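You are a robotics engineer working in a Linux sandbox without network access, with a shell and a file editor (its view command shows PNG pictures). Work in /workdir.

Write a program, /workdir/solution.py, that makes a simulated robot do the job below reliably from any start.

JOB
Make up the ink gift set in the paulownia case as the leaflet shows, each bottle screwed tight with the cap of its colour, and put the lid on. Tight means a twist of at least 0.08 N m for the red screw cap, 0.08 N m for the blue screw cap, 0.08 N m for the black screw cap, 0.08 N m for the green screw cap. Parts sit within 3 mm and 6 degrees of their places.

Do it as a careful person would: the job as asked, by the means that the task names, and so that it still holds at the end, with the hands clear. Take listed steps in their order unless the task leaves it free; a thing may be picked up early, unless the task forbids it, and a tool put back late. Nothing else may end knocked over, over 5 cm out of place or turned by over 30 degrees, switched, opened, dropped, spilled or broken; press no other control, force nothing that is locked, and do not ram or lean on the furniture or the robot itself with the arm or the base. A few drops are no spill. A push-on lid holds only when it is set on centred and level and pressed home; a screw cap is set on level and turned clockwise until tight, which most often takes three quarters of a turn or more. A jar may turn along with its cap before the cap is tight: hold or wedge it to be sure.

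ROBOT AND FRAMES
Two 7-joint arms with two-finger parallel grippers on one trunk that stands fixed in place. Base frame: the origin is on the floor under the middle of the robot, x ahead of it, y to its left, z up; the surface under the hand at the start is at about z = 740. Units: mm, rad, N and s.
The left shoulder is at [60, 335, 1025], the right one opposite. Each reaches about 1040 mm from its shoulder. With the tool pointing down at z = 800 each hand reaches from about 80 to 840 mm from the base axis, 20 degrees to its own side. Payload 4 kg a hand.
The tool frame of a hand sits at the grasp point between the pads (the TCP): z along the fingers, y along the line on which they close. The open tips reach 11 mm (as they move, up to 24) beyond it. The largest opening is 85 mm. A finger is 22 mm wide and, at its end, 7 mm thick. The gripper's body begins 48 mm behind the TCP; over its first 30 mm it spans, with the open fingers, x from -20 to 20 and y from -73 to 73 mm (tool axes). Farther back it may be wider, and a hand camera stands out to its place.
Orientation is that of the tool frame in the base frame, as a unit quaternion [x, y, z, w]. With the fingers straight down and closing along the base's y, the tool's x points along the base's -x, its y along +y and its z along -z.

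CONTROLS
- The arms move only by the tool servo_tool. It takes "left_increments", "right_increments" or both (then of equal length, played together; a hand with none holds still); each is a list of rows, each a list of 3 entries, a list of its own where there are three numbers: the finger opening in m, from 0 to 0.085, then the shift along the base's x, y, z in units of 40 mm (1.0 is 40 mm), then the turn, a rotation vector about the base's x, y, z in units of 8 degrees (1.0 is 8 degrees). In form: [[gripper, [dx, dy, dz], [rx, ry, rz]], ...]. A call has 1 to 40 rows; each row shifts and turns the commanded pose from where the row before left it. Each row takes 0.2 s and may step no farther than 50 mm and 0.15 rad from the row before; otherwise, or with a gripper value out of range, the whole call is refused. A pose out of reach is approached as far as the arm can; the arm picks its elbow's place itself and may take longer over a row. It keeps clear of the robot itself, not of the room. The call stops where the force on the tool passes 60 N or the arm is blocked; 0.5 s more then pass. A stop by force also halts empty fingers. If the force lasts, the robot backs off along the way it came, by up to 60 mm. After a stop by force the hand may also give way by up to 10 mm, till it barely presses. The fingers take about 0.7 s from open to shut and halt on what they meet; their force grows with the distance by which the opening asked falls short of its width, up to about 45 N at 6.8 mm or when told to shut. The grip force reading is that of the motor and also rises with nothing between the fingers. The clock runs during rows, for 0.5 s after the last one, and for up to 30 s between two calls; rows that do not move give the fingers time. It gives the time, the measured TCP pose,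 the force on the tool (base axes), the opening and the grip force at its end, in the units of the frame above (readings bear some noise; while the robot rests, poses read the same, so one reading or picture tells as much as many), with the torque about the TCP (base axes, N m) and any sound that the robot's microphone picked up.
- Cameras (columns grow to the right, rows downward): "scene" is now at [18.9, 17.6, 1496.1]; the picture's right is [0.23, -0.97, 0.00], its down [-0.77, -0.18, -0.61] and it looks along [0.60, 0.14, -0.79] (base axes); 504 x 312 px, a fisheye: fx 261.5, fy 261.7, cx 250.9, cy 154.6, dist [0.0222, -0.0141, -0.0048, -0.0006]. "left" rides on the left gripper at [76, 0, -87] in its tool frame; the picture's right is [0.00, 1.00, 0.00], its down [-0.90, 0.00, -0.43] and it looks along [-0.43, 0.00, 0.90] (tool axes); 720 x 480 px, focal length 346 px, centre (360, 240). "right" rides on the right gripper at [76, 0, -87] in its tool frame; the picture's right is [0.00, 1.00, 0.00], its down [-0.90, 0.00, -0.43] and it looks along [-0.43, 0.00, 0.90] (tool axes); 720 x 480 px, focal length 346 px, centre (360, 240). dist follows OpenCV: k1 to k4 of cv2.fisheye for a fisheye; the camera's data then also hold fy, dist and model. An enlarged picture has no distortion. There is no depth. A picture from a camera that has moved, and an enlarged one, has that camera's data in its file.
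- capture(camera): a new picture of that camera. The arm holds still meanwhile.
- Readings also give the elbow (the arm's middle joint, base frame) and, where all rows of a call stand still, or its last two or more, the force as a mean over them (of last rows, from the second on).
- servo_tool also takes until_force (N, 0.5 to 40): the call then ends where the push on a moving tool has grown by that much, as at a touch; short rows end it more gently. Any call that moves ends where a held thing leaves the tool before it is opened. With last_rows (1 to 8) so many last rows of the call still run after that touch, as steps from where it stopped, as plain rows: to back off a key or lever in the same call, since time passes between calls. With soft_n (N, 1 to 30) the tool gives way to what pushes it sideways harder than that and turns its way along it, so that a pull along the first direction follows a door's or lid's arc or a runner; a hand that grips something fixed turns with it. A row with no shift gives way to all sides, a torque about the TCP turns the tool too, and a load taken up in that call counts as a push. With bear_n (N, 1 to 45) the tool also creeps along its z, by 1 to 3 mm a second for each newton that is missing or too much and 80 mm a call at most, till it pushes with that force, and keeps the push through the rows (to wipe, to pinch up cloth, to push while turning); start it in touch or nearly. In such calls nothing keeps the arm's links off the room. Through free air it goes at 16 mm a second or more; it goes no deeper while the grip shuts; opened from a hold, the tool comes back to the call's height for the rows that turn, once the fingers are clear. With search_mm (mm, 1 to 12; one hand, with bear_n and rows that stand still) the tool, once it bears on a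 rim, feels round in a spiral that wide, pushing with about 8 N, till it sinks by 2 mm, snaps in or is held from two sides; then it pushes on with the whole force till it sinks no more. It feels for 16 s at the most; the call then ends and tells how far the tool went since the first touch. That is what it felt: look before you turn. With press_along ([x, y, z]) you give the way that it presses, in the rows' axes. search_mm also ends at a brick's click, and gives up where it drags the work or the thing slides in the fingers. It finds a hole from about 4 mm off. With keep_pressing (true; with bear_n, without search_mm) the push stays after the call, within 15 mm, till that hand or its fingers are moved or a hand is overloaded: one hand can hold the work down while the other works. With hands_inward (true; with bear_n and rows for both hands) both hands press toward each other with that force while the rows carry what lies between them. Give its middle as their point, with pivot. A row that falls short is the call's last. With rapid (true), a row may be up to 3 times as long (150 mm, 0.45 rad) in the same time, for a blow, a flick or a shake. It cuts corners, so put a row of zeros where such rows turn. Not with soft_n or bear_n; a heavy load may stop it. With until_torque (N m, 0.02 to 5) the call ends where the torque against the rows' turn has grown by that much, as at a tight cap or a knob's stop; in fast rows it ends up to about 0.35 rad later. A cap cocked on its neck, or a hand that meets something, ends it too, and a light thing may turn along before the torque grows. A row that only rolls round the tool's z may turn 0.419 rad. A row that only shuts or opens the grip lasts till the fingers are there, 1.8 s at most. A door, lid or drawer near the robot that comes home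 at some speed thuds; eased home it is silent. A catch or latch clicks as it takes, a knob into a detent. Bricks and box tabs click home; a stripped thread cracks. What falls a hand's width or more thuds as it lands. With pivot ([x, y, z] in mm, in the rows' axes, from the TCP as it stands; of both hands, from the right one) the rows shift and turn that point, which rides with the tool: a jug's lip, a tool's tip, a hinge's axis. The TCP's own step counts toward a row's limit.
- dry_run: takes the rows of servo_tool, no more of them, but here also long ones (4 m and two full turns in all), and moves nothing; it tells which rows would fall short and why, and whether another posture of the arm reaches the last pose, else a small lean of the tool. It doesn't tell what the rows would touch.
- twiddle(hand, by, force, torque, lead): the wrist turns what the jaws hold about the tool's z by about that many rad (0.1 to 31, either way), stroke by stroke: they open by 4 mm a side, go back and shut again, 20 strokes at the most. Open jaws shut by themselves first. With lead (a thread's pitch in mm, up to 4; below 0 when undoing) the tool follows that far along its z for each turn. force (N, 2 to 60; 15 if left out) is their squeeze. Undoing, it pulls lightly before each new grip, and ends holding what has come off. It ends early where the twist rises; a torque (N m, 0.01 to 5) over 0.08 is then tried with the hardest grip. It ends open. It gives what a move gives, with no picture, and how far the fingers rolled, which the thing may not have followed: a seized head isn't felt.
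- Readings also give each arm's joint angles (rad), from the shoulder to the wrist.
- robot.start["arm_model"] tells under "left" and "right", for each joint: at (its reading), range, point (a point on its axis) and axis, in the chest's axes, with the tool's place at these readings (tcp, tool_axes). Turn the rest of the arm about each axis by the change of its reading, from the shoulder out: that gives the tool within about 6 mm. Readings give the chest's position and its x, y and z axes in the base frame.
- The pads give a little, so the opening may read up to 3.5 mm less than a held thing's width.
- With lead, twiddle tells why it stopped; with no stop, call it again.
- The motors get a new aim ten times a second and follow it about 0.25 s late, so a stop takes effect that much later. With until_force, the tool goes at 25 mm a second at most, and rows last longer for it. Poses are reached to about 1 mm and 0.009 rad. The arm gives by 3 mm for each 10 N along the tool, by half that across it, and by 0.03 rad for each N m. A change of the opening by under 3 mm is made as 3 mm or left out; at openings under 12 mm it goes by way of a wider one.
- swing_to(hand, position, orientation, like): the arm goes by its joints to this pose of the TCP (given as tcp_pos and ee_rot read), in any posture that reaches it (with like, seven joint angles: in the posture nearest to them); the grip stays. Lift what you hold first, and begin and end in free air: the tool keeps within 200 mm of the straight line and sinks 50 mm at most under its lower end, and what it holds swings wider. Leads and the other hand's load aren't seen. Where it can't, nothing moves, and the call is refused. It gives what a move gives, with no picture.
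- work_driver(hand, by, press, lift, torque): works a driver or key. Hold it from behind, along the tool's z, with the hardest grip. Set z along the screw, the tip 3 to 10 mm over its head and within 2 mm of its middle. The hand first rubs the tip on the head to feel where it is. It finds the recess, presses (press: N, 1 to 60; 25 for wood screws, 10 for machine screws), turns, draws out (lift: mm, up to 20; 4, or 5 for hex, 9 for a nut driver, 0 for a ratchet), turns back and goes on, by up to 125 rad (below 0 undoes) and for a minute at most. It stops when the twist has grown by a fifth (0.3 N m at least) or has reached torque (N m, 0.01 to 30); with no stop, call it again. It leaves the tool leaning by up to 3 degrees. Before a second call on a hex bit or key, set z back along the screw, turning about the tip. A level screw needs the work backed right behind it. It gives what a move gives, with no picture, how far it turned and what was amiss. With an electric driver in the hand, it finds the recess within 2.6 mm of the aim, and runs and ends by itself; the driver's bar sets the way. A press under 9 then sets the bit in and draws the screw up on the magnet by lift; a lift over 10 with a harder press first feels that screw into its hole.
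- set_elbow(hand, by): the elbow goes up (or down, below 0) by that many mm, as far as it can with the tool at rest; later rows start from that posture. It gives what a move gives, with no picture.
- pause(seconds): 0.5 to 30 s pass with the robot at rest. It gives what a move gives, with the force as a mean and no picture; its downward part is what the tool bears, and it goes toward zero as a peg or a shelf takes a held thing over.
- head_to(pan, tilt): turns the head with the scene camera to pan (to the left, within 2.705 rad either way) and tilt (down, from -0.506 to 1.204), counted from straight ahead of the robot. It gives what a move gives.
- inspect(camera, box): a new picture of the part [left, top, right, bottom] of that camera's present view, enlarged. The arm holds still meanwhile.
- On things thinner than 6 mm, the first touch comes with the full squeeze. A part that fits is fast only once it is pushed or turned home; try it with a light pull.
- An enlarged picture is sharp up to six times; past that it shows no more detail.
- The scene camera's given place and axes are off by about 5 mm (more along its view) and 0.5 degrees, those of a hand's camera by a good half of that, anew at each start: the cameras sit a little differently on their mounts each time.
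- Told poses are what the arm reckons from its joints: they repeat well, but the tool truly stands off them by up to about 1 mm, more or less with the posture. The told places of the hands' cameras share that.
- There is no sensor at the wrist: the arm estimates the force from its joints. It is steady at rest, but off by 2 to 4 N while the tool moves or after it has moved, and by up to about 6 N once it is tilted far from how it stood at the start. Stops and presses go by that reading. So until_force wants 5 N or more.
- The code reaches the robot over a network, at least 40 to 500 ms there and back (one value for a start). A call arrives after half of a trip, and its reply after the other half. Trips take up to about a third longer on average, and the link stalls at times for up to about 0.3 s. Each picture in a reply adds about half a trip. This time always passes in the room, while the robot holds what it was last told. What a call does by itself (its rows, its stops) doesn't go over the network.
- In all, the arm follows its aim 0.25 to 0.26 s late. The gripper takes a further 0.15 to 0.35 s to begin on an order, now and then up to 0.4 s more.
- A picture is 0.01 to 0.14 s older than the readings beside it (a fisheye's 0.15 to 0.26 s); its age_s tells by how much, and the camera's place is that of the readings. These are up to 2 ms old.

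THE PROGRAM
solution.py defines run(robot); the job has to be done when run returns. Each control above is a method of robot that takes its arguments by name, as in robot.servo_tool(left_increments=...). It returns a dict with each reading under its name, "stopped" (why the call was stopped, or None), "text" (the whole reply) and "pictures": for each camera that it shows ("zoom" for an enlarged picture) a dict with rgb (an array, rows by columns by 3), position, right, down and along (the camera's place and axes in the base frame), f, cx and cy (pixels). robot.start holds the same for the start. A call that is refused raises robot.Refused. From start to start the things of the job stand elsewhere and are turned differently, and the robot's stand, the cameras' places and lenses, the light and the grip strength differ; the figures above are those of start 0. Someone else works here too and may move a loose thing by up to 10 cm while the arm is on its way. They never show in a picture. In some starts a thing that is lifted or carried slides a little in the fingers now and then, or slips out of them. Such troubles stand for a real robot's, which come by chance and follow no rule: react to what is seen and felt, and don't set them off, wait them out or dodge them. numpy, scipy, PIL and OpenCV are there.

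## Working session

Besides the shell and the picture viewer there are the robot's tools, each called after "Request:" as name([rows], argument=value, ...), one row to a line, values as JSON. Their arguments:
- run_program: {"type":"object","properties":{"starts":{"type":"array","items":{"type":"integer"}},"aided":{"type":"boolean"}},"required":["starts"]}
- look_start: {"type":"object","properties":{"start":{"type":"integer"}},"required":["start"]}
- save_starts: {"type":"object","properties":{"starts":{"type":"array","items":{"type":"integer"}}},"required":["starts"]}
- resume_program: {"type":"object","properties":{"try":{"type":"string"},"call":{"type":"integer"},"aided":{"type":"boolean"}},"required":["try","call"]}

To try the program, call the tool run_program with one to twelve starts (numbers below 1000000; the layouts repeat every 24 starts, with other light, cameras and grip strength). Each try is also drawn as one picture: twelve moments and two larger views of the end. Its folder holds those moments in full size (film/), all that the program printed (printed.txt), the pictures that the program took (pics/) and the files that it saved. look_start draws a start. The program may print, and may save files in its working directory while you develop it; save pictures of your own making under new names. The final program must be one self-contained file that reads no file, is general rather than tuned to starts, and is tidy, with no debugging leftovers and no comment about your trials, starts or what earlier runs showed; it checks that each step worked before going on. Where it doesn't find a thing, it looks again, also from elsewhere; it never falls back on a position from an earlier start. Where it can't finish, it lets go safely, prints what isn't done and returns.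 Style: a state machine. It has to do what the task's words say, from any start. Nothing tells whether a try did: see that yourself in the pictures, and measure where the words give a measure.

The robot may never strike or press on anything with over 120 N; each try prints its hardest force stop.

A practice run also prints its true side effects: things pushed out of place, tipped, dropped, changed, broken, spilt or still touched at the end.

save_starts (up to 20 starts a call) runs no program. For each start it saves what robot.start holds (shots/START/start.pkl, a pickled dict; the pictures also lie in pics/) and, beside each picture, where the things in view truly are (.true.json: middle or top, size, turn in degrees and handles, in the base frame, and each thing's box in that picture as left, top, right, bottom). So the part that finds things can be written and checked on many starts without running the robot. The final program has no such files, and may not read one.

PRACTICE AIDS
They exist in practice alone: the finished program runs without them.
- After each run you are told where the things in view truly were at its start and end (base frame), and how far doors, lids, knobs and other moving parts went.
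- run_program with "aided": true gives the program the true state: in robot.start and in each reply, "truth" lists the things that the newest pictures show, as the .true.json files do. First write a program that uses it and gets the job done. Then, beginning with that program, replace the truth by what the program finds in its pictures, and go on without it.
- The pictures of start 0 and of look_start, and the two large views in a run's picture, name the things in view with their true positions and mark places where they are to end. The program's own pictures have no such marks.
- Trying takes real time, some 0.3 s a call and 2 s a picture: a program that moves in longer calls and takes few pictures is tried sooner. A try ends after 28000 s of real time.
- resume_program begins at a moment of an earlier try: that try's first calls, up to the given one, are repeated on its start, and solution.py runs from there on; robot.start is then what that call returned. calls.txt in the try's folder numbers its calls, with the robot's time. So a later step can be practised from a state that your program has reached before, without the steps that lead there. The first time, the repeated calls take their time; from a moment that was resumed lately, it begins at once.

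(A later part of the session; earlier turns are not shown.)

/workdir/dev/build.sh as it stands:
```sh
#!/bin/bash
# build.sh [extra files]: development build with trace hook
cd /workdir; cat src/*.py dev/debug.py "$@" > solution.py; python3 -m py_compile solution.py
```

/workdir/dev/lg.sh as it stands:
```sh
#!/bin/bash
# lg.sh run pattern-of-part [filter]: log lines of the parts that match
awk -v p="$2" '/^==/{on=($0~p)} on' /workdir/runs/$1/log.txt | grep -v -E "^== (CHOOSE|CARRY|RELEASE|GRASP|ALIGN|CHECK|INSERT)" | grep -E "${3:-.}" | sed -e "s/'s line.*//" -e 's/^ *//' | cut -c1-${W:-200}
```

```bash
cd /workdir; sed -i '$ s/.*/SEED = 1; PENOK = True/' dev/x_drop.py; tail -1 dev/x_drop.py; dev/build.sh; wc -l solution.py; df -h /workdir | tail -1; du -sh runs
```

```text
SEED = 1; PENOK = True
2201 solution.py
/dev/vda        252G  7.0G   75G   9% /
5.3G	runs
```

Request:
run_program(starts=[36,37,38,39,40,41,42,43,44,45,46,47], aided=true)

```text
start 36: the program ran to its end; ended at 2039 s after 1239 calls; force stops 0; side effects: none; picture: runs/023_start36/film.png
truly, at the start (base frame, mm): long divider middle [737.0, 438.0, 763.0], turned -87.0 degrees; short divider middle [689.0, 525.0, 763.0], turned 3.0 degrees; short divider middle [692.0, 466.0, 763.0], turned 3.0 degrees; short divider middle [694.0, 406.0, 763.0], turned 3.0 degrees; short divider middle [697.0, 346.0, 763.0], turned 3.0 degrees; square red ink bottle middle [772.0, 140.0, 765.0], turned -135.0 degrees; square blue ink bottle middle [573.0, 379.0, 765.0], turned 33.0 degrees; square black ink bottle middle [576.0, 276.0, 765.0], turned 55.0 degrees; square green ink bottle middle [546.0, 584.0, 765.0], turned -51.0 degrees; porcelain rinse cup middle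 [335.0, -321.0, 764.0], turned -98.0 degrees; flocked pen bed middle [566.0, -211.0, 752.0], turned -63.0 degrees; gift glass pen middle [663.0, 88.0, 757.0], turned -84.0 degrees; paulownia case lid middle [720.0, -213.0, 766.0], turned 91.0 degrees; red screw cap middle [454.0, -43.0, 748.0], turned -52.0 degrees; blue screw cap middle [806.0, -200.0, 748.0], turned 100.0 degrees; black screw cap middle [438.0, 96.0, 748.0], turned -93.0 degrees
truly, at the end (base frame, mm): paulownia case lid middle [558.0, 99.0, 794.0], turned -89.0 degrees; green screw cap middle [540.0, 51.0, 791.0], turned -127.0 degrees
The gift set is made up.

start 37: the program ran to its end; ended at 2218 s after 1181 calls; force stops 0; side effects: none; picture: runs/023_start37/film.png
truly, at the start (base frame, mm): long divider middle [742.0, 349.0, 763.0], turned -86.0 degrees; short divider middle [692.0, 436.0, 763.0], turned 4.0 degrees; short divider middle [700.0, 316.0, 763.0], turned 4.0 degrees; short divider middle [704.0, 256.0, 763.0], turned 4.0 degrees; square red ink bottle middle [597.0, 276.0, 765.0], turned 163.0 degrees; square blue ink bottle middle [390.0, -34.0, 765.0], turned 103.0 degrees; square black ink bottle middle [666.0, 121.0, 765.0], turned -20.0 degrees; square green ink bottle middle [418.0, 316.0, 765.0], turned 38.0 degrees; porcelain rinse cup middle [431.0, -240.0, 764.0], turned 133.0 degrees; flocked pen bed middle [449.0, -327.0, 752.0], turned 8.0 degrees; gift glass pen middle [705.0, -48.0, 757.0], turned -59.0 degrees; paulownia case lid middle [701.0, -422.0, 766.0], turned 106.0 degrees; red screw cap middle [536.0, -218.0, 748.0], turned 34.0 degrees; blue screw cap middle [463.0, 65.0, 748.0], turned -162.0 degrees;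 black screw cap middle [329.0, -400.0, 748.0], turned 138.0 degrees; green screw cap middle [648.0, -252.0, 748.0], turned -98.0 degrees
truly, at the end (base frame, mm): long divider middle [562.0, 4.0, 760.0], turned -91.0 degrees; short divider middle [539.0, 78.0, 760.0], turned -1.0 degrees; short divider middle [538.0, 29.0, 760.0], turned -1.0 degrees; short divider middle [537.0, -20.0, 760.0], turned 0.0 degrees; short divider middle [536.0, -69.0, 760.0], turned -1.0 degrees; square red ink bottle middle [538.0, 102.0, 770.0], turned -91.0 degrees; square blue ink bottle middle [538.0, 54.0, 770.0], turned -91.0 degrees; square black ink bottle middle [537.0, 5.0, 770.0], turned -90.0 degrees; square green ink bottle middle [536.0, -44.0, 770.0], turned -90.0 degrees; porcelain rinse cup middle [535.0, -93.0, 769.0], turned -17.0 degrees; flocked pen bed middle [581.0, 4.0, 757.0], turned -91.0 degrees; gift glass pen middle [582.0, 5.0, 767.0], turned -90.0 degrees; paulownia case lid middle [557.0, 4.0, 794.0], turned -91.0 degrees; red screw cap middle [538.0, 102.0, 791.0], turned -117.0 degrees; blue screw cap middle [538.0, 54.0, 791.0], turned 1.0 degrees
The gift set is made up.

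start 38: the program ran to its end; ended at 2036 s after 1190 calls; force stops 0; side effects: none; picture: runs/023_start38/film.png
truly, at the start (base frame, mm): long divider middle [707.0, 279.0, 763.0], turned -103.0 degrees; short divider middle [684.0, 377.0, 763.0], turned -13.0 degrees; short divider middle [671.0, 319.0, 763.0], turned -13.0 degrees; short divider middle [657.0, 260.0, 763.0], turned -13.0 degrees; short divider middle [643.0, 202.0, 763.0], turned -13.0 degrees; square red ink bottle middle [494.0, 298.0, 765.0], turned -142.0 degrees; square blue ink bottle middle [317.0, 257.0, 765.0], turned -49.0 degrees; square black ink bottle middle [522.0, 213.0, 765.0], turned -128.0 degrees; square green ink bottle middle [431.0, 65.0, 765.0], turned -62.0 degrees; porcelain rinse cup middle [480.0, -335.0, 764.0], turned 108.0 degrees; flocked pen bed middle [555.0, -419.0, 752.0], turned -84.0 degrees; gift glass pen middle [670.0, -99.0, 757.0], turned -83.0 degrees; paulownia case lid middle [684.0, -347.0, 766.0], turned -83.0 degrees; red screw cap middle [431.0, -472.0, 748.0], turned 0.0 degrees; blue screw cap middle [450.0, -154.0, 748.0], turned 122.0 degrees; black screw cap middle [789.0, -320.0, 748.0], turned -139.0 degrees
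truly, at the end (base frame, mm): long divider middle [558.0, 0.0, 760.0], turned -90.0 degrees; short divider middle [533.0, 73.0, 760.0], turned 1.0 degrees; short divider middle [534.0, 24.0, 760.0], turned 0.0 degrees; short divider middle [533.0, -24.0, 760.0], turned 1.0 degrees; short divider middle [534.0, -74.0, 760.0], turned 1.0 degrees; square red ink bottle middle [534.0, 98.0, 770.0], turned -91.0 degrees; square blue ink bottle middle [534.0, 49.0, 770.0], turned -89.0 degrees; square black ink bottle middle [534.0, 0.0, 770.0], turned -90.0 degrees; square green ink bottle middle [534.0, -48.0, 770.0], turned -89.0 degrees; flocked pen bed middle [578.0, 0.0, 757.0], turned -90.0 degrees; gift glass pen middle [578.0, 0.0, 767.0], turned -90.0 degrees; paulownia case lid middle [554.0, -1.0, 794.0], turned -90.0 degrees; red screw cap middle [534.0, 98.0, 791.0], turned -121.0 degrees; blue screw cap middle [534.0, 49.0, 791.0], turned -42.0 degrees
The gift set is made up.

start 39: the program ran to its end; ended at 2439 s after 1234 calls; force stops 0; side effects: none; picture: runs/023_start39/film.png
truly, at the start (base frame, mm): long divider middle [720.0, 259.0, 763.0], turned -81.0 degrees; short divider middle [663.0, 341.0, 763.0], turned 9.0 degrees; short divider middle [672.0, 282.0, 763.0], turned 9.0 degrees; short divider middle [681.0, 223.0, 763.0], turned 9.0 degrees; short divider middle [690.0, 163.0, 763.0], turned 9.0 degrees; square red ink bottle middle [811.0, 287.0, 765.0], turned 151.0 degrees; square blue ink bottle middle [668.0, 12.0, 765.0], turned 174.0 degrees; square black ink bottle middle [582.0, 209.0, 765.0], turned -77.0 degrees; square green ink bottle middle [448.0, 213.0, 765.0], turned 120.0 degrees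; porcelain rinse cup middle [396.0, -195.0, 764.0], turned -27.0 degrees; flocked pen bed middle [603.0, -460.0, 752.0], turned 85.0 degrees; gift glass pen middle [701.0, -146.0, 757.0], turned -65.0 degrees; paulownia case lid middle [787.0, -515.0, 766.0], turned 47.0 degrees; red screw cap middle [698.0, -258.0, 748.0], turned -18.0 degrees; blue screw cap middle [497.0, -381.0, 748.0], turned -58.0 degrees; black screw cap middle [526.0, -503.0, 748.0], turned 29.0 degrees
truly, at the end (base frame, mm): paulownia case lid middle [547.0, -104.0, 794.0], turned -91.0 degrees
The gift set is made up.

start 40: the program ran to its end; ended at 2877 s after 1428 calls; force stops 0; side effects: none; picture: runs/023_start40/film.png
truly, at the start (base frame, mm): long divider middle [766.0, 251.0, 763.0], turned -88.0 degrees; short divider middle [719.0, 340.0, 763.0], turned 2.0 degrees; short divider middle [723.0, 220.0, 763.0], turned 2.0 degrees; short divider middle [725.0, 160.0, 763.0], turned 2.0 degrees; square red ink bottle middle [689.0, 456.0, 765.0], turned -115.0 degrees; square blue ink bottle middle [429.0, 36.0, 765.0], turned -20.0 degrees; square black ink bottle middle [569.0, 458.0, 765.0], turned 65.0 degrees; square green ink bottle middle [474.0, 470.0, 765.0], turned -105.0 degrees; porcelain rinse cup middle [532.0, -243.0, 764.0], turned -111.0 degrees; flocked pen bed middle [612.0, -226.0, 752.0], turned -99.0 degrees; gift glass pen middle [745.0, -37.0, 757.0], turned -99.0 degrees; paulownia case lid middle [819.0, -281.0, 766.0], turned -7.0 degrees; red screw cap middle [596.0, -378.0, 748.0], turned 109.0 degrees; blue screw cap middle [493.0, 11.0, 748.0], turned 148.0 degrees; black screw cap middle [426.0, -39.0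, 748.0], turned -146.0 degrees; paulownia case middle [600.0, 50.0, 758.0], turned -90.0 degrees
truly, at the end (base frame, mm): paulownia case lid middle [605.0, 42.0, 794.0], turned -90.0 degrees
The gift set is made up.

start 41: the program ran to its end; ended at 2369 s after 1213 calls; force stops 0; side effects: none; picture: runs/023_start41/film.png
truly, at the start (base frame, mm): long divider middle [740.0, 236.0, 763.0], turned -90.0 degrees; short divider middle [696.0, 326.0, 763.0], turned 0.0 degrees; short divider middle [696.0, 266.0, 763.0], turned 0.0 degrees; short divider middle [697.0, 206.0, 763.0], turned 0.0 degrees; short divider middle [697.0, 146.0, 763.0], turned 0.0 degrees; square red ink bottle middle [609.0, 484.0, 765.0], turned -22.0 degrees; square blue ink bottle middle [406.0, 310.0, 765.0], turned -168.0 degrees; square black ink bottle middle [543.0, 361.0, 765.0], turned 133.0 degrees; square green ink bottle middle [545.0, 214.0, 765.0], turned -69.0 degrees; porcelain rinse cup middle [740.0, -33.0, 764.0], turned 127.0 degrees; flocked pen bed middle [594.0, -338.0, 752.0], turned -91.0 degrees; gift glass pen middle [646.0, -32.0, 757.0], turned -101.0 degrees; paulownia case lid middle [704.0, -320.0, 766.0], turned 90.0 degrees; red screw cap middle [439.0, -167.0, 748.0], turned 129.0 degrees; blue screw cap middle [503.0, -299.0, 748.0], turned -20.0 degrees; black screw cap middle [386.0, -327.0, 748.0], turned 7.0 degrees
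truly, at the end (base frame, mm): long divider middle [562.0, 2.0, 760.0], turned -90.0 degrees; short divider middle [537.0, 75.0, 760.0], turned 0.0 degrees; short divider middle [537.0, 27.0, 760.0], turned 0.0 degrees; short divider middle [537.0, -22.0, 760.0], turned 0.0 degrees; short divider middle [537.0, -72.0, 760.0], turned 0.0 degrees; square red ink bottle middle [538.0, 100.0, 770.0], turned -90.0 degrees; square blue ink bottle middle [537.0, 51.0, 770.0], turned -91.0 degrees; square black ink bottle middle [538.0, 2.0, 770.0], turned -91.0 degrees; square green ink bottle middle [538.0, -46.0, 770.0], turned -90.0 degrees; flocked pen bed middle [582.0, 2.0, 757.0], turned -90.0 degrees; gift glass pen middle [582.0, 2.0, 767.0], turned -90.0 degrees; paulownia case lid middle [556.0, 1.0, 794.0], turned -90.0 degrees; red screw cap middle [538.0, 100.0, 791.0], turned -35.0 degrees; blue screw cap middle [537.0, 51.0, 791.0], turned -156.0 degrees; green screw cap middle [538.0, -46.0, 791.0], turned -172.0 degrees
The gift set is made up.

start 42: the program ran to its end; ended at 2698 s after 1384 calls; force stops 0; side effects: none; picture: runs/023_start42/film.png
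truly, at the start (base frame, mm): long divider middle [771.0, 291.0, 763.0], turned -89.0 degrees; short divider middle [724.0, 380.0, 763.0], turned 1.0 degrees; short divider middle [726.0, 320.0, 763.0], turned 1.0 degrees; short divider middle [727.0, 260.0, 763.0], turned 1.0 degrees; short divider middle [729.0, 200.0, 763.0], turned 1.0 degrees; square red ink bottle middle [619.0, 278.0, 765.0], turned -39.0 degrees; square blue ink bottle middle [425.0, 117.0, 765.0], turned 93.0 degrees; square black ink bottle middle [750.0, 522.0, 765.0], turned 42.0 degrees; square green ink bottle middle [589.0, 488.0, 765.0], turned 16.0 degrees; porcelain rinse cup middle [792.0, -89.0, 764.0], turned 114.0 degrees; flocked pen bed middle [595.0, -451.0, 752.0], turned 93.0 degrees; gift glass pen middle [726.0, 49.0, 757.0], turned -57.0 degrees; paulownia case lid middle [771.0, -310.0, 766.0], turned -85.0 degrees; red screw cap middle [458.0, -128.0, 748.0], turned 52.0 degrees; blue screw cap middle [397.0, -211.0, 748.0], turned 71.0 degrees; black screw cap middle [512.0, -46.0, 748.0], turned 166.0 degrees
truly, at the end (base frame, mm): paulownia case lid middle [603.0, 2.0, 794.0], turned -91.0 degrees
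The gift set is made up.

start 43: the program ran to its end; ended at 2038 s after 1184 calls; force stops 0; side effects: none; picture: runs/023_start43/film.png
truly, at the start (base frame, mm): long divider middle [786.0, 321.0, 763.0], turned -91.0 degrees; short divider middle [744.0, 412.0, 763.0], turned -1.0 degrees; short divider middle [742.0, 292.0, 763.0], turned -1.0 degrees; short divider middle [741.0, 232.0, 763.0], turned -1.0 degrees; square red ink bottle middle [376.0, 437.0, 765.0], turned 26.0 degrees; square blue ink bottle middle [754.0, 124.0, 765.0], turned -86.0 degrees; square black ink bottle middle [555.0, 360.0, 765.0], turned 129.0 degrees; square green ink bottle middle [650.0, 238.0, 765.0], turned -13.0 degrees; porcelain rinse cup middle [545.0, -273.0, 764.0], turned 46.0 degrees; flocked pen bed middle [412.0, -168.0, 752.0], turned -96.0 degrees; gift glass pen middle [705.0, -68.0, 757.0], turned -102.0 degrees; paulownia case lid middle [747.0, -386.0, 766.0], turned -156.0 degrees; red screw cap middle [435.0, -336.0, 748.0], turned -52.0 degrees; blue screw cap middle [771.0, -119.0, 748.0], turned -16.0 degrees; black screw cap middle [669.0, -240.0, 748.0], turned 178.0 degrees; green screw cap middle [740.0, -199.0, 748.0], turned 92.0 degrees
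truly, at the end (base frame, mm): long divider middle [610.0, 1.0, 760.0], turned -89.0 degrees; short divider middle [583.0, 73.0, 760.0], turned 1.0 degrees; short divider middle [585.0, 25.0, 760.0], turned 2.0 degrees; short divider middle [586.0, -24.0, 760.0], turned 2.0 degrees; short divider middle [587.0, -74.0, 760.0], turned 2.0 degrees; square red ink bottle middle [583.0, 98.0, 770.0], turned -88.0 degrees; square blue ink bottle middle [585.0, 49.0, 770.0], turned -88.0 degrees; square black ink bottle middle [586.0, 1.0, 770.0], turned -88.0 degrees; square green ink bottle middle [587.0, -48.0, 770.0], turned -88.0 degrees; flocked pen bed middle [630.0, 1.0, 757.0], turned -89.0 degrees; gift glass pen middle [629.0, 1.0, 767.0], turned -89.0 degrees; paulownia case lid middle [605.0, 0.0, 794.0], turned -89.0 degrees; red screw cap middle [583.0, 98.0, 791.0], turned 173.0 degrees; blue screw cap middle [585.0, 49.0, 791.0], turned 164.0 degrees
The gift set is made up.

start 44: the program ran to its end; ended at 2247 s after 1205 calls; force stops 0; side effects: none; picture: runs/023_start44/film.png
truly, at the start (base frame, mm): long divider middle [674.0, 340.0, 763.0], turned -82.0 degrees; short divider middle [618.0, 423.0, 763.0], turned 8.0 degrees; short divider middle [626.0, 364.0, 763.0], turned 8.0 degrees; short divider middle [634.0, 304.0, 763.0], turned 8.0 degrees; short divider middle [642.0, 245.0, 763.0], turned 8.0 degrees; square red ink bottle middle [780.0, 260.0, 765.0], turned -25.0 degrees; square blue ink bottle middle [448.0, 169.0, 765.0], turned -29.0 degrees; square black ink bottle middle [731.0, 120.0, 765.0], turned 87.0 degrees; square green ink bottle middle [433.0, 332.0, 765.0], turned 106.0 degrees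; porcelain rinse cup middle [423.0, -181.0, 764.0], turned 103.0 degrees; flocked pen bed middle [524.0, -310.0, 752.0], turned -80.0 degrees; gift glass pen middle [692.0, 5.0, 757.0], turned -120.0 degrees; paulownia case lid middle [674.0, -287.0, 766.0], turned 90.0 degrees; red screw cap middle [436.0, 41.0, 748.0], turned 144.0 degrees; blue screw cap middle [441.0, -22.0, 748.0], turned 5.0 degrees; black screw cap middle [398.0, -84.0, 748.0], turned 17.0 degrees
truly, at the end (base frame, mm): long divider middle [569.0, 1.0, 760.0], turned -91.0 degrees; short divider middle [546.0, 75.0, 760.0], turned -1.0 degrees; short divider middle [544.0, 26.0, 760.0], turned -1.0 degrees; short divider middle [544.0, -23.0, 760.0], turned -1.0 degrees; short divider middle [543.0, -73.0, 760.0], turned -1.0 degrees; square red ink bottle middle [546.0, 99.0, 770.0], turned -90.0 degrees; square blue ink bottle middle [545.0, 50.0, 770.0], turned -91.0 degrees; square black ink bottle middle [544.0, 1.0, 770.0], turned -93.0 degrees; square green ink bottle middle [544.0, -47.0, 770.0], turned -91.0 degrees; porcelain rinse cup middle [543.0, -97.0, 769.0], turned -62.0 degrees; flocked pen bed middle [589.0, 1.0, 757.0], turned -91.0 degrees; gift glass pen middle [588.0, 1.0, 767.0], turned -91.0 degrees; paulownia case lid middle [564.0, 0.0, 794.0], turned -91.0 degrees; red screw cap middle [546.0, 99.0, 791.0], turned -37.0 degrees; blue screw cap middle [545.0, 50.0, 791.0], turned -175.0 degrees; divider holder middle [644.0, 333.0, 749.0], turned -83.0 degrees
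The gift set is made up.

start 45: the program ran to its end; ended at 2069 s after 1163 calls; force stops 0; side effects: none; picture: runs/023_start45/film.png
truly, at the start (base frame, mm): long divider middle [708.0, 285.0, 763.0], turned -83.0 degrees; short divider middle [661.0, 310.0, 763.0], turned 7.0 degrees; short divider middle [668.0, 250.0, 763.0], turned 7.0 degrees; short divider middle [676.0, 190.0, 763.0], turned 7.0 degrees; square red ink bottle middle [452.0, -105.0, 765.0], turned -15.0 degrees; square blue ink bottle middle [324.0, 306.0, 765.0], turned 35.0 degrees; square black ink bottle middle [434.0, 40.0, 765.0], turned 122.0 degrees; square green ink bottle middle [353.0, 121.0, 765.0], turned 170.0 degrees; porcelain rinse cup middle [277.0, -279.0, 764.0], turned 116.0 degrees; flocked pen bed middle [586.0, -353.0, 752.0], turned -84.0 degrees; gift glass pen middle [709.0, 2.0, 757.0], turned -80.0 degrees; paulownia case lid middle [688.0, -290.0, 766.0], turned -90.0 degrees; red screw cap middle [487.0, -352.0, 748.0], turned 12.0 degrees; blue screw cap middle [342.0, -185.0, 748.0], turned 116.0 degrees; black screw cap middle [469.0, -402.0, 748.0], turned 93.0 degrees; green screw cap middle [497.0, -252.0, 748.0], turned 119.0 degrees
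truly, at the end (base frame, mm): long divider middle [553.0, 3.0, 760.0], turned -92.0 degrees; short divider middle [530.0, 77.0, 760.0], turned -1.0 degrees; short divider middle [529.0, 28.0, 760.0], turned -2.0 degrees; short divider middle [527.0, -21.0, 760.0], turned -1.0 degrees; short divider middle [526.0, -70.0, 760.0], turned -1.0 degrees; square red ink bottle middle [531.0, 101.0, 770.0], turned -93.0 degrees; square blue ink bottle middle [529.0, 52.0, 770.0], turned -93.0 degrees; square black ink bottle middle [528.0, 4.0, 770.0], turned -93.0 degrees; square green ink bottle middle [527.0, -45.0, 770.0], turned -91.0 degrees; flocked pen bed middle [572.0, 1.0, 757.0], turned -92.0 degrees; gift glass pen middle [571.0, 2.0, 767.0], turned -3.0 degrees; paulownia case lid middle [548.0, 2.0, 794.0], turned -92.0 degrees; red screw cap middle [531.0, 101.0, 791.0], turned -96.0 degrees; blue screw cap middle [529.0, 52.0, 791.0], turned -52.0 degrees
The gift set is made up.

start 46: the program ran to its end; ended at 1976 s after 1187 calls; force stops 0; side effects: none; picture: runs/023_start46/film.png
truly, at the start (base frame, mm): long divider middle [802.0, 197.0, 763.0], turned -91.0 degrees; short divider middle [758.0, 168.0, 763.0], turned -1.0 degrees; short divider middle [757.0, 108.0, 763.0], turned -1.0 degrees; square red ink bottle middle [537.0, 275.0, 765.0], turned -106.0 degrees; square blue ink bottle middle [676.0, 448.0, 765.0], turned -85.0 degrees; square black ink bottle middle [434.0, 77.0, 765.0], turned 111.0 degrees; square green ink bottle middle [440.0, 253.0, 765.0], turned -82.0 degrees; porcelain rinse cup middle [662.0, -184.0, 764.0], turned -55.0 degrees; flocked pen bed middle [552.0, -280.0, 752.0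], turned -94.0 degrees; gift glass pen middle [700.0, -42.0, 757.0], turned -107.0 degrees; paulownia case lid middle [798.0, -396.0, 766.0], turned -106.0 degrees; red screw cap middle [474.0, -351.0, 748.0], turned -175.0 degrees; blue screw cap middle [444.0, -221.0, 748.0], turned 131.0 degrees; black screw cap middle [622.0, -461.0, 748.0], turned -112.0 degrees; green screw cap middle [488.0, -55.0, 748.0], turned 42.0 degrees; paulownia case middle [600.0, 0.0, 758.0], turned -90.0 degrees
truly, at the end (base frame, mm): long divider middle [609.0, 3.0, 760.0], turned -90.0 degrees; short divider middle [583.0, 76.0, 760.0], turned 0.0 degrees; short divider middle [584.0, 27.0, 760.0], turned 0.0 degrees; short divider middle [584.0, -22.0, 760.0], turned 0.0 degrees; short divider middle [583.0, -71.0, 760.0], turned 0.0 degrees; square blue ink bottle middle [584.0, 51.0, 770.0], turned -90.0 degrees; square black ink bottle middle [584.0, 3.0, 770.0], turned -91.0 degrees; square green ink bottle middle [584.0, -46.0, 770.0], turned -90.0 degrees; porcelain rinse cup middle [583.0, -95.0, 769.0], turned 155.0 degrees; flocked pen bed middle [629.0, 2.0, 757.0], turned -90.0 degrees; gift glass pen middle [630.0, 4.0, 767.0], turned -179.0 degrees; paulownia case lid middle [603.0, 2.0, 794.0], turned -90.0 degrees; blue screw cap middle [584.0, 51.0, 791.0], turned -19.0 degrees; black screw cap middle [584.0, 3.0, 791.0], turned 127.0 degrees; green screw cap middle [584.0, -46.0, 791.0], turned -122.0 degrees
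The gift set is made up.

start 47: the program ran to its end; ended at 2069 s after 1227 calls; force stops 0; side effects: none; picture: runs/023_start47/film.png
truly, at the start (base frame, mm): long divider middle [708.0, 314.0, 763.0], turned -115.0 degrees; short divider middle [706.0, 414.0, 763.0], turned -25.0 degrees; short divider middle [681.0, 360.0, 763.0], turned -25.0 degrees; short divider middle [655.0, 306.0, 763.0], turned -25.0 degrees; short divider middle [630.0, 251.0, 763.0], turned -25.0 degrees; square red ink bottle middle [484.0, 208.0, 765.0], turned 151.0 degrees; square blue ink bottle middle [478.0, -65.0, 765.0], turned 144.0 degrees; square black ink bottle middle [441.0, 358.0, 765.0], turned -119.0 degrees; square green ink bottle middle [455.0, 105.0, 765.0], turned 143.0 degrees; porcelain rinse cup middle [794.0, -80.0, 764.0], turned 32.0 degrees; flocked pen bed middle [633.0, -457.0, 752.0], turned -73.0 degrees; gift glass pen middle [707.0, 35.0, 757.0], turned -98.0 degrees; paulownia case lid middle [756.0, -360.0, 766.0], turned -91.0 degrees; red screw cap middle [702.0, -142.0, 748.0], turned 170.0 degrees; blue screw cap middle [409.0, -89.0, 748.0], turned -130.0 degrees; black screw cap middle [536.0, -218.0, 748.0], turned -91.0 degrees
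truly, at the end (base frame, mm): long divider middle [614.0, -48.0, 760.0], turned -91.0 degrees; short divider middle [591.0, 26.0, 760.0], turned -2.0 degrees; short divider middle [589.0, -23.0, 760.0], turned -2.0 degrees; short divider middle [588.0, -72.0, 760.0], turned -2.0 degrees; short divider middle [587.0, -121.0, 760.0], turned -1.0 degrees; square red ink bottle middle [593.0, 50.0, 770.0], turned -91.0 degrees; square blue ink bottle middle [591.0, 1.0, 770.0], turned -92.0 degrees; square black ink bottle middle [589.0, -47.0, 770.0], turned -93.0 degrees; square green ink bottle middle [589.0, -96.0, 770.0], turned -92.0 degrees; porcelain rinse cup middle [587.0, -145.0, 769.0], turned -148.0 degrees; flocked pen bed middle [634.0, -48.0, 757.0], turned -91.0 degrees; gift glass pen middle [635.0, -48.0, 767.0], turned -91.0 degrees; paulownia case lid middle [609.0, -49.0, 794.0], turned -91.0 degrees; red screw cap middle [593.0, 50.0, 791.0], turned 19.0 degrees; blue screw cap middle [591.0, 1.0, 791.0], turned 49.0 degrees; black screw cap middle [589.0, -47.0, 791.0], turned 104.0 degrees
The gift set is made up.
```

```bash
cd /workdir; cp -r src src_023; dev/sum.sh 023 | cut -c1-220 | head -150
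```

```text
#### 023_start36
   red bottle: stage1 | blue cap: stage1 | green cap: stage1 
#### 023_start37
  pen bed PRESENT@252 SLIP [449.1 -326.8 761.7 -0.12 -0.02 7.68]
  pen bed EXAMINE@253 TRUTH flocked pen bed [446.0, -329.0, 752.0] 8.00 0
   pen bed: grasp2 present2 examine1 
#### 023_start38
   black cap: stage1 
#### 023_start39
  blue bottle GRASP@412 SLIP [668.5 11.3 760.9 -0.08 -0.13 -5.60]
  blue bottle EXAMINE@419 TRUTH square blue ink bottle [670.0, 14.0, 765.0] 176.00 0
   red bottle: stage1 | blue bottle: grasp2 examine1 | lid: stage1 
#### 023_start40
  short divider 1 GRASP@101 SLIP [718.6 338.2 767.9 -0.24 -0.02 2.06]
  short divider 1 EXAMINE@108 TRUTH short divider [718.0, 339.0, 763.0] 2.00 0
  short divider 1 EXAMINE@108 TRUTH short divider [721.0, 280.0, 763.0] 2.00 0
  short divider 1 EXAMINE@108 TRUTH short divider [723.0, 220.0, 763.0] 2.00 0
  short divider 1 EXAMINE@108 TRUTH short divider [725.0, 160.0, 763.0] 2.00 0
  short divider 3 PRESENT@211 SLIP [477.7 187.1 814.2 -0.07 -0.27 -58.2]
  short divider 3 EXAMINE@212 TRUTH short divider [576.0, 123.0, 760.0] 0.00 0
  short divider 3 EXAMINE@212 TRUTH short divider [577.0, 74.0, 760.0] 0.00 0
  short divider 3 EXAMINE@212 TRUTH short divider [497.0, 236.0, 755.0] -40.00 0
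  short divider 3 EXAMINE@212 TRUTH short divider [725.0, 158.0, 763.0] 2.00 0
  short divider 3 PRESENT@277 anchor [4.46 -3.46 -1.46 -0.03 0.05 0.23] 1.00 d096
  short divider 4 PRESENT@314 SLIP [481.5 75.9 815.5 0.12 0.12 -101.2]
  short divider 4 EXAMINE@315 TRUTH short divider [578.0, 119.0, 760.0] 0.00 0
  short divider 4 EXAMINE@315 TRUTH short divider [578.0, 70.0, 760.0] 1.00 0
  short divider 4 EXAMINE@315 TRUTH short divider [578.0, 21.0, 760.0] 1.00 0
  short divider 4 EXAMINE@315 TRUTH short divider [494.0, 150.0, 755.0] -89.00 0
  pen bed GRASP@382 NOT TAKEN 41.10 [-1.10 0.50 -0.10] [0.19 -1.54 8.41 -0.19 -0.15 -0.13]
  pen bed EXAMINE@392 TRUTH flocked pen bed [659.0, -254.0, 752.0] -99.00 0
  black bottle GRASP@585 SLIP [569.3 456.5 759.3 -0.00 0.00 65.1]
  black bottle EXAMINE@592 TRUTH square black ink bottle [569.0, 458.0, 765.0] 62.00 0
  red cap PRESENT@722 anchor [0.76 -7.71 -0.52 -0.20 0.07 -0.67] 0.74 d306
  red cap FIND_CASE@729 case [596.7 42.0 740.0 0.00 0.00 -89.5]
   short divider 1: grasp2 examine1 wig3 | short divider 3: grasp2 present3 examine1 align2 insert2 wig6 | short divider 4: grasp2 present2 examine1 | pen bed: find2 grasp3 search1 examine1 | black bottle: grasp2 examine
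#### 023_start41
  pen bed PRESENT@255 SLIP [626.9 -246.1 811.5 0.06 -0.07 -90.3]
  pen bed EXAMINE@256 TRUTH flocked pen bed [614.0, -297.0, 752.0] -90.00 0
  lid GRASP@1142 SLIP [704.1 -320.2 760.4 -0.13 -0.13 90.1]
  lid EXAMINE@1149 TRUTH paulownia case lid [705.0, -320.0, 766.0] 90.00 0
   pen bed: grasp2 present2 examine1 | cup: stage1 | lid: grasp2 examine1 
#### 023_start42
  cup EXAMINE@1107 TRUTH porcelain rinse cup [792.0, -89.0, 764.0] 114.00 0
  cup EXAMINE@1141 TRUTH porcelain rinse cup [792.0, -89.0, 764.0] 114.00 0
  cup EXAMINE@1181 TRUTH porcelain rinse cup [792.0, -89.0, 764.0] 114.00 0
  cup EXAMINE@1215 TRUTH porcelain rinse cup [792.0, -89.0, 764.0] 114.00 0
  cup EXAMINE@1238 TRUTH porcelain rinse cup [792.0, -89.0, 764.0] 114.00 0
  cup GRASP@1252 NOT TAKEN 35.20 [-1.80 1.20 2.60] [0.45 -0.51 -0.64 -0.00 -0.01 -0.27]
  cup EXAMINE@1263 TRUTH porcelain rinse cup [792.0, -89.0, 764.0] 114.00 0
   cup: find7 search9 examine6 grasp6 stage1 
#### 023_start43
   blue bottle: stage1 | blue cap: stage1 
#### 023_start44
   red bottle: stage1 
#### 023_start45
    
#### 023_start46
   red bottle: find2 grasp2 search1 | lid: stage1 
#### 023_start47
  short divider 4 PRESENT@219 SLIP [313.4 8.87 813.8 0.19 -0.04 -76.2]
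  short divider 4 EXAMINE@220 TRUTH short divider [579.0, 23.0, 760.0] 0.00 0
  short divider 4 EXAMINE@220 TRUTH short divider [580.0, -27.0, 760.0] 0.00 0
  short divider 4 EXAMINE@220 TRUTH short divider [580.0, -76.0, 760.0] 0.00 0
  short divider 4 EXAMINE@220 TRUTH short divider [316.0, 99.0, 755.0] -73.00 0
  lid PRESENT@1165 SLIP [756.4 -358.0 762.1 0.00 0.01 -91.0]
  lid EXAMINE@1166 TRUTH paulownia case lid [757.0, -361.0, 766.0] -91.00 0
   short divider 4: grasp2 present2 examine1 | black cap: find2 grasp2 search1 | cup: stage1 | lid: grasp2 present2 examine1 
```

```bash
cd /workdir; cat dev/sum.sh; ls runs/023_start45 | grep -v -E "^(d[0-9]|state)"; ls runs/023_start45/film
```

```text
#!/bin/bash
# sum.sh RUNPREFIX: unusual events of each run
for r in /workdir/runs/$1*; do echo "#### $(basename $r)"; python3 - $r/log.txt <<'P'
import sys,re,collections
L=open(sys.argv[1]).read().split('\n'); part=''; C=collections.defaultdict(collections.Counter); wide=''
for l in L:
    m=re.match(r'== (\w+) (.*) ?call (\d+)',l)
    if m: part=m[2].strip(); C[part][m[1]]+=1; st=m[1]+'@'+m[3]; continue
    if 'wiggled' in l: C[part]['wig']+=1
    if 'WIDE' in l: wide=l
    if re.search('SLIP|TRUTH|INTERR|NOT TAKEN|Trace|Error|heard|thud|crack|falls? short|fell short|blocked|   case ',l): print(' ',part,st,l.strip()[-170:])
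    m=re.match(r'\s+anchor \[(\S+) (\S+) \S+ \S+ \S+ (\S+)\]',l)
    if m and (abs(float(m[1]))>3.5 or abs(float(m[2]))>3.5 or abs(float(m[3]))>2): print(' ',part,st,l.strip())
N=dict(CHOOSE=2,FIND=1,GRASP=1,PRESENT=1,ALIGN=1,INSERT=1,RELEASE=9,CHECK=1,SURVEY=1,CALIBRATE=1,FINISH=1,SCREW=4,REGRIP=3,BRACE=1,wig=1)
out=[]
for p,c in C.items():
    n=dict(N,FIND=1+c['STAGE'],GRASP=1+c['STAGE'],CHECK=5 if 'cap' in p else 1,PRESS=p=='lid')
    x=['%s%d'%(k.lower(),v) for k,v in c.items() if v>n.get(k,0)]
    if x: out.append(p+': '+' '.join(x))
print('  ',' | '.join(out),wide)
P
done
calls.txt
film
film.png
fits.pkl
log.txt
pics
printed.txt
solution.py
00_0s.png
01_58s.png
02_131s.png
03_210s.png
04_329s.png
05_504s.png
06_699s.png
07_914s.png
08_1128s.png
09_1387s.png
10_1709s.png
11_2069s.png
```

```bash
cd /workdir; W=200 dev/lg.sh 023_start42 "cup" | head -90; W=200 dev/lg.sh 023_start46 "red bottle" | head -30;  W=200 dev/lg.sh 023_start47 "black cap" | head -30
```

```text
== FIND cup call 1076 t 1961
locate cup 0.33/0.43 [797.2 -91.3] 0.21/0.23 [826.8 121.3] T:[5.20 -2.26 -0.27] yaw -114.0 tilt 0
== SEARCH cup call 1088 t 1987
locate lid 0.75/0.96 [768.2 -309.9] 0.55/0.72 [767.6 -295.5] T:[-2.79 0.08 -0.09] yaw 179.4 tilt 0
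locate divider rack 0.73/0.89 [739.2 289.6] 0.60/0.86 [738.8 290.3] T:[155.2 191.6 -21.6] yaw -177.9 tilt 0
locate pen rest 0.49/0.96 [718.5 56.5] 0.37/0.39 [738.3 26.1] T:[92.5 56.5 -8.03] yaw -146.4 tilt 0
slots
locate cup 0.38/0.82 [790.8 -89.6] 0.14/0.44 [850.7 279.1] T:[-1.15 -0.64 -0.31] yaw -114.0 tilt 0
== FIND cup call 1096 t 2000
locate cup 0.33/0.39 [798.7 -89.7] 0.21/0.26 [828.9 125.6] T:[6.66 -0.67 -0.32] yaw -114.0 tilt 0
== SEARCH cup call 1099 t 2012
locate lid 0.75/0.96 [768.1 -310.0] 0.55/0.73 [767.5 -295.4] T:[-2.88 0.01 -0.12] yaw 179.4 tilt 0
locate divider rack 0.73/0.89 [739.2 289.7] 0.60/0.86 [738.7 290.0] T:[155.2 191.7 -21.6] yaw -177.9 tilt 0
locate pen rest 0.49/0.96 [718.4 56.5] 0.37/0.39 [735.3 30.3] T:[92.4 56.5 -8.03] yaw -146.5 tilt 0
slots
locate cup 0.38/0.83 [790.7 -89.6] 0.14/0.50 [850.0 270.1] T:[-1.32 -0.64 -0.31] yaw -114.0 tilt 0
spot 2.83 2.67 2.53 2.52 1.95 1.89 1.89 1.82 1.76 [861.3 180.5 789.5 15.5 -138.4 -7.06]
== EXAMINE cup call 1107 t 2025
TRUTH porcelain rinse cup [792.0, -89.0, 764.0] 114.00 0
== SEARCH cup call 1122 t 2069
locate lid 0.75/0.96 [768.2 -310.0] 0.55/0.73 [767.9 -299.2] T:[-2.79 0.03 -0.12] yaw 179.5 tilt 0
locate divider rack 0.73/0.89 [739.2 289.7] 0.60/0.87 [738.8 290.0] T:[155.2 191.7 -21.6] yaw -177.9 tilt 0
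locate pen rest 0.49/0.98 [718.5 56.5] 0.37/0.42 [735.3 30.6] T:[92.5 56.5 -8.02] yaw -146.5 tilt 0
slots
locate cup 0.37/0.84 [790.8 -89.8] 0.13/0.50 [850.8 270.4] T:[-1.20 -0.75 -0.31] yaw -114.0 tilt 0
== FIND cup call 1130 t 2098
locate cup 0.33/0.41 [794.7 -90.6] 0.22/0.27 [828.9 132.5] T:[2.68 -1.61 -0.43] yaw -114.0 tilt 0
== SEARCH cup call 1133 t 2110
locate lid 0.75/0.96 [768.4 -310.0] 0.55/0.73 [767.5 -294.9] T:[-2.59 0.04 -0.14] yaw 179.4 tilt 0
locate divider rack 0.73/0.89 [739.2 289.7] 0.60/0.83 [738.8 285.6] T:[155.2 191.7 -21.6] yaw -177.9 tilt 0
locate pen rest 0.49/0.96 [718.4 56.4] 0.37/0.42 [734.2 32.0] T:[92.4 56.4 -8.03] yaw -146.4 tilt 0
slots
locate cup 0.37/0.84 [790.7 -89.7] 0.23/0.39 [835.8 -96.6] T:[-1.28 -0.72 -0.31] yaw -114.0 tilt 0
spot 2.86 2.70 2.53 2.50 1.98 1.88 1.88 1.80 1.78 [862.2 181.6 789.4 16.7 -137.8 -7.67]
== EXAMINE cup call 1141 t 2123
TRUTH porcelain rinse cup [792.0, -89.0, 764.0] 114.00 0
grasp left [867.3 191.4 774.9] 179.66 [-0.00 24.0 -0.00] False
refine [0.16 1.46 2.74 -0.49 -0.00 0.03] 0.34 T:[123.3 -100.3 12.0] yaw -91.1 tilt 0 d422
== SEARCH cup call 1161 t 2193
locate lid 0.75/0.95 [768.1 -309.9] 0.55/0.72 [767.6 -295.1] T:[-2.89 0.07 -0.10] yaw 179.4 tilt 0
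locate divider rack 0.73/0.88 [739.3 289.7] 0.60/0.83 [738.8 284.7] T:[155.3 191.7 -21.6] yaw -177.8 tilt 0
locate pen rest 0.49/0.98 [718.5 56.5] 0.37/0.46 [734.6 31.7] T:[92.5 56.5 -8.02] yaw -146.5 tilt 0
slots
locate cup 0.37/0.84 [790.7 -89.7] 0.22/0.40 [836.3 -96.3] T:[-1.27 -0.70 -0.31] yaw -114.0 tilt 0
== FIND cup call 1170 t 2207
locate cup 0.33/0.43 [799.2 -90.2] 0.20/0.23 [829.1 132.9] T:[7.17 -1.21 -0.31] yaw -114.0 tilt 0
== SEARCH cup call 1173 t 2218
locate lid 0.75/0.96 [768.2 -310.0] 0.55/0.73 [767.6 -295.0] T:[-2.77 0.03 -0.13] yaw 179.4 tilt 0
locate divider rack 0.73/0.89 [739.3 289.7] 0.60/0.86 [738.7 290.1] T:[155.3 191.7 -21.6] yaw -177.9 tilt 0
locate pen rest 0.49/0.95 [718.6 56.4] 0.37/0.43 [734.6 31.7] T:[92.6 56.4 -8.03] yaw -146.4 tilt 0
slots
locate cup 0.37/0.83 [790.8 -89.7] 0.13/0.45 [850.1 279.6] T:[-1.22 -0.70 -0.31] yaw -114.0 tilt 0
spot 2.80 2.71 2.58 2.50 1.99 1.89 1.87 1.87 1.80 [863.2 181.1 789.0 150.5 -49.9 -59.7]
== EXAMINE cup call 1181 t 2231
TRUTH porcelain rinse cup [792.0, -89.0, 764.0] 114.00 0
== SEARCH cup call 1196 t 2280
locate lid 0.75/0.96 [768.3 -309.9] 0.55/0.73 [767.6 -295.0] T:[-2.68 0.11 -0.13] yaw 179.5 tilt 0
locate divider rack 0.73/0.88 [739.2 289.7] 0.60/0.88 [738.8 290.0] T:[155.2 191.7 -21.6] yaw -177.8 tilt 0
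locate pen rest 0.49/0.97 [718.5 56.5] 0.37/0.40 [735.3 30.4] T:[92.5 56.5 -8.02] yaw -146.5 tilt 0
slots
locate cup 0.37/0.84 [790.8 -89.7] 0.23/0.40 [835.7 -96.3] T:[-1.22 -0.72 -0.31] yaw -114.0 tilt 0
== FIND cup call 1204 t 2311
locate cup 0.32/0.44 [795.2 -91.0] 0.20/0.26 [829.0 131.6] T:[3.16 -1.96 -0.34] yaw -114.0 tilt 0
== SEARCH cup call 1207 t 2323
locate lid 0.75/0.96 [768.3 -310.0] 0.55/0.72 [767.5 -294.9] T:[-2.74 0.02 -0.13] yaw 179.4 tilt 0
locate divider rack 0.73/0.89 [739.3 289.7] 0.60/0.88 [738.7 289.9] T:[155.3 191.7 -21.6] yaw -177.8 tilt 0
locate pen rest 0.49/0.95 [718.4 56.4] 0.37/0.39 [734.3 31.9] T:[92.4 56.4 -8.03] yaw -146.4 tilt 0
slots
locate cup 0.37/0.83 [790.6 -89.8] 0.14/0.46 [850.6 279.9] T:[-1.36 -0.76 -0.31] yaw -114.0 tilt 0
spot 2.74 2.54 2.48 2.46 1.95 1.88 1.83 1.82 1.81 [860.0 182.4 791.4 49.3 -129.4 -21.9]
== EXAMINE cup call 1215 t 2336
TRUTH porcelain rinse cup [792.0, -89.0, 764.0] 114.00 0
grasp left [867.4 188.6 775.1] 179.54 [-0.00 24.0 0.00] False
refine [0.16 0.27 2.70 -0.02 0.00 0.00] 0.36 T:[123.5 -101.6 12.2] yaw -91.7 tilt 0 d423
== EXAMINE cup call 1238 t 2415
TRUTH porcelain rinse cup [792.0, -89.0, 764.0] 114.00 0
grasp left [867.9 173.3 774.5] 178.84 [-0.00 24.0 -0.00] False
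refine [-1.67 0.37 -3.53 -0.01 -0.21 -0.02] 0.45 T:[-67.7 82.9 -112.2] yaw 0.9 tilt 0 d424
NOT TAKEN 35.20 [-1.80 1.20 2.60] [0.45 -0.51 -0.64 -0.00 -0.01 -0.27]
== EXAMINE cup call 1263 t 2474
TRUTH porcelain rinse cup [792.0, -89.0, 764.0] 114.00 0
== SEARCH cup call 1277 t 2496
locate lid 0.75/0.96 [768.3 -309.9] 0.55/0.73 [767.6 -295.5] T:[-2.72 0.05 -0.14] yaw 179.4 tilt 0
locate divider rack 0.73/0.88 [739.2 289.7] 0.60/0.87 [738.7 290.1] T:[155.2 191.7 -21.6] yaw -177.9 tilt 0
locate pen rest 0.49/0.96 [718.5 56.4] 0.37/0.43 [735.6 30.1] T:[92.5 56.4 -8.02] yaw -146.4 tilt 0
slots
locate cup 0.41/0.73 [796.4 -90.3] 0.19/0.47 [842.9 -95.3] T:[4.44 -1.30 -0.37] yaw -114.0 tilt 0
== FIND cup call 1285 t 2525
locate cup 0.27/0.94 [791.6 -89.6] 0.17/0.31 [873.9 140.7] T:[-0.40 -0.58 -0.41] yaw -114.0 tilt 0
grasp right [788.3 -89.6 797.7] 0.00 [0.00 -12.0 -0.00] False
== FIND red bottle call 314 t 502
locate red bottle 0.44/0.79 [536.6 275.6] 0.44/0.67 [535.6 275.2] T:[-0.38 0.58 0.09] yaw -179.5 tilt 0
grasp left [536.6 275.6 800.4] 29.54 [-0.00 0.00 -0.00] True
refine [0.26 2.21 -0.02 0.00 -0.00 0.23] 0.11 T:[94.6 23.4 0.07] yaw 156.8 tilt 0 d130
== SEARCH red bottle call 325 t 523
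locate lid 0.76/0.97 [798.3 -395.1] 0.36/0.92 [798.4 -395.4] T:[0.34 0.95 -0.01] yaw -179.5 tilt 0
locate divider rack 0.81/0.90 [774.0 199.3] 0.71/0.92 [774.0 198.5] T:[212.0 18.3 -16.5] yaw -164.8 tilt 0
locate pen rest 0.47/0.96 [703.3 -31.8] 0.34/0.40 [712.9 -0.07] T:[78.3 -30.8 -8.02] yaw 163.3 tilt 0
slots
locate red bottle 0.46/0.75 [561.2 181.8] 0.46/0.74 [561.1 181.2] T:[-0.77 0.75 -0.04] yaw -179.9 tilt 0
locate blue bottle 0.43/0.70 [676.2 447.6] 0.43/0.63 [675.0 448.0] T:[0.17 -0.35 -0.05] yaw -172.5 tilt 0
locate black bottle 0.50/0.78 [433.2 77.0] 0.50/0.73 [433.4 77.0] T:[-0.82 0.01 -0.07] yaw -92.6 tilt 0
locate green bottle 0.47/0.79 [442.9 253.9] 0.47/0.69 [439.1 253.3] T:[2.93 0.93 -0.09] yaw -179.7 tilt 0
locate cup 0.53/0.89 [661.6 -182.9] 0.49/0.75 [664.3 -184.2] T:[-0.44 1.08 -0.27] yaw 55.0 tilt 0
locate red cap 0.85/0.98 [472.8 -350.2] 0.31/1.00 [473.8 -350.5] T:[-1.23 0.75 -0.28] yaw 175.0 tilt 0
locate blue cap 0.86/0.97 [444.5 -220.5] 0.86/0.96 [443.3 -220.1] T:[0.47 0.48 -0.26] yaw -131.0 tilt 0
locate black cap 0.64/0.95 [621.1 -459.7] 0.24/0.81 [549.6 181.6] T:[-0.85 1.34 -0.25] yaw 112.0 tilt 0
locate green cap 0.82/0.98 [487.9 -54.7] 0.83/0.97 [486.7 -54.1] T:[-92.1 19.3 -12.3] yaw 0.0 tilt 0
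== FIND red bottle call 334 t 535
locate red bottle 0.41/0.82 [561.6 181.1] 0.41/0.80 [561.5 181.2] T:[-0.41 0.14 0.23] yaw -90.3 tilt 0
grasp left [561.6 181.1 800.6] 28.68 [0.00 0.00 -0.00] True
refine [0.27 -0.32 0.41 -0.00 0.00 0.71] 0.75 T:[-0.57 0.51 0.64] yaw -89.6 tilt 0 d131
closed 18.80 [-0.70 -0.10 2.80] [-0.44 0.12 0.52 0.12 0.03 0.05]
== PRESENT red bottle call 345 t 566
rough 0.94
anchor [-0.22 0.48 0.49 0.01 -0.05 0.17] 0.94 d132
register [0.07 0.60 -0.42 0.00 0.02 -0.01] 0.96
ends 1.00
inhand [-0.88 -0.79 -0.49 0.00 0.01 0.80] 0.79 T:[-0.04 0.47 1.03] yaw 179.8 tilt 0 d133
inhand [-0.99 -0.79 -0.68 -0.01 0.19 1.06] 0.81 T:[-0.07 0.43 1.22] yaw 179.5 tilt 0 d135
== FIND black cap call 792 t 1296
locate black cap 0.67/0.96 [535.5 -218.6] 0.28/0.40 [511.1 -220.3] T:[-0.45 -0.61 -0.26] yaw 91.0 tilt 0
grasp right [535.5 -218.6 766.6] -75.00 [0.00 -0.00 0.00] True
refine [0.38 -0.27 -0.00 0.00 -0.00 0.00] 0.09 T:[31.9 -83.9 -0.27] yaw 88.0 tilt 1 d310
== SEARCH black cap call 807 t 1325
locate lid 0.69/0.96 [755.0 -362.4] 0.23/0.67 [753.6 -396.5] T:[-0.96 -2.36 -0.15] yaw 179.7 tilt 0
locate divider rack 0.81/0.90 [680.0 326.0] 0.51/0.52 [661.0 282.7] T:[94.0 280.0 -21.5] yaw 154.5 tilt 0
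locate pen rest 0.52/0.91 [707.2 43.6] 0.37/0.31 [710.8 77.4] T:[78.2 93.6 -8.02] yaw 172.9 tilt 0
slots
locate cup 0.30/0.87 [793.7 -81.4] 0.17/0.38 [815.6 36.9] T:[-0.29 -1.43 -0.31] yaw -32.0 tilt 0
locate black cap 0.61/0.97 [501.9 -132.4] 0.61/0.96 [502.5 -133.4] T:[-0.05 -0.45 -0.26] yaw 88.0 tilt 0
locate green cap 0.82/0.99 [450.9 -202.6] 0.81/0.98 [451.4 -203.6] T:[-51.1 -70.6 -0.25] yaw 88.0 tilt 0
== FIND black cap call 816 t 1338
locate black cap 0.67/0.96 [502.3 -132.1] 0.17/0.69 [706.7 -452.0] T:[0.31 -0.13 -0.25] yaw 88.0 tilt 0
grasp right [502.3 -132.1 766.6] -15.00 [0.00 -0.00 -0.00] True
refine [-0.12 0.08 -0.02 -0.00 -0.00 0.00] 0.84 T:[0.19 -0.06 -0.27] yaw 88.0 tilt 0 d311
closed 24.80 [-1.60 -0.20 1.10] [0.02 -0.37 0.32 0.23 -0.03 0.18]
== PRESENT black cap call 827 t 1360
rough 0.88
anchor [-0.69 0.74 -0.62 0.05 0.05 0.00] 0.95 d312
register [0.71 0.98 -0.26 0.00 0.03 -0.04] 1.00
ends 0.96
inhand [0.09 0.09 -0.19 0.01 -0.00 0.00] 0.79 T:[0.06 -0.21 -0.79] yaw 162.7 tilt 0 d313
inhand [0.09 0.07 -0.33 0.01 0.00 0.00] 0.82 T:[0.06 -0.20 -0.64] yaw 162.7 tilt 0 d315
inhand [0.11 0.01 -0.39 0.00 -0.16 0.00] 0.82 T:[0.06 -0.14 -0.59] yaw 162.7 tilt 0 d317
front 1.00
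rough 0.88
anchor [0.35 -0.17 -0.61 0.11 0.03 0.00] 0.94 d319
register [0.59 0.69 -0.33 -0.00 0.01 -0.02] 0.97
ends 0.97
```

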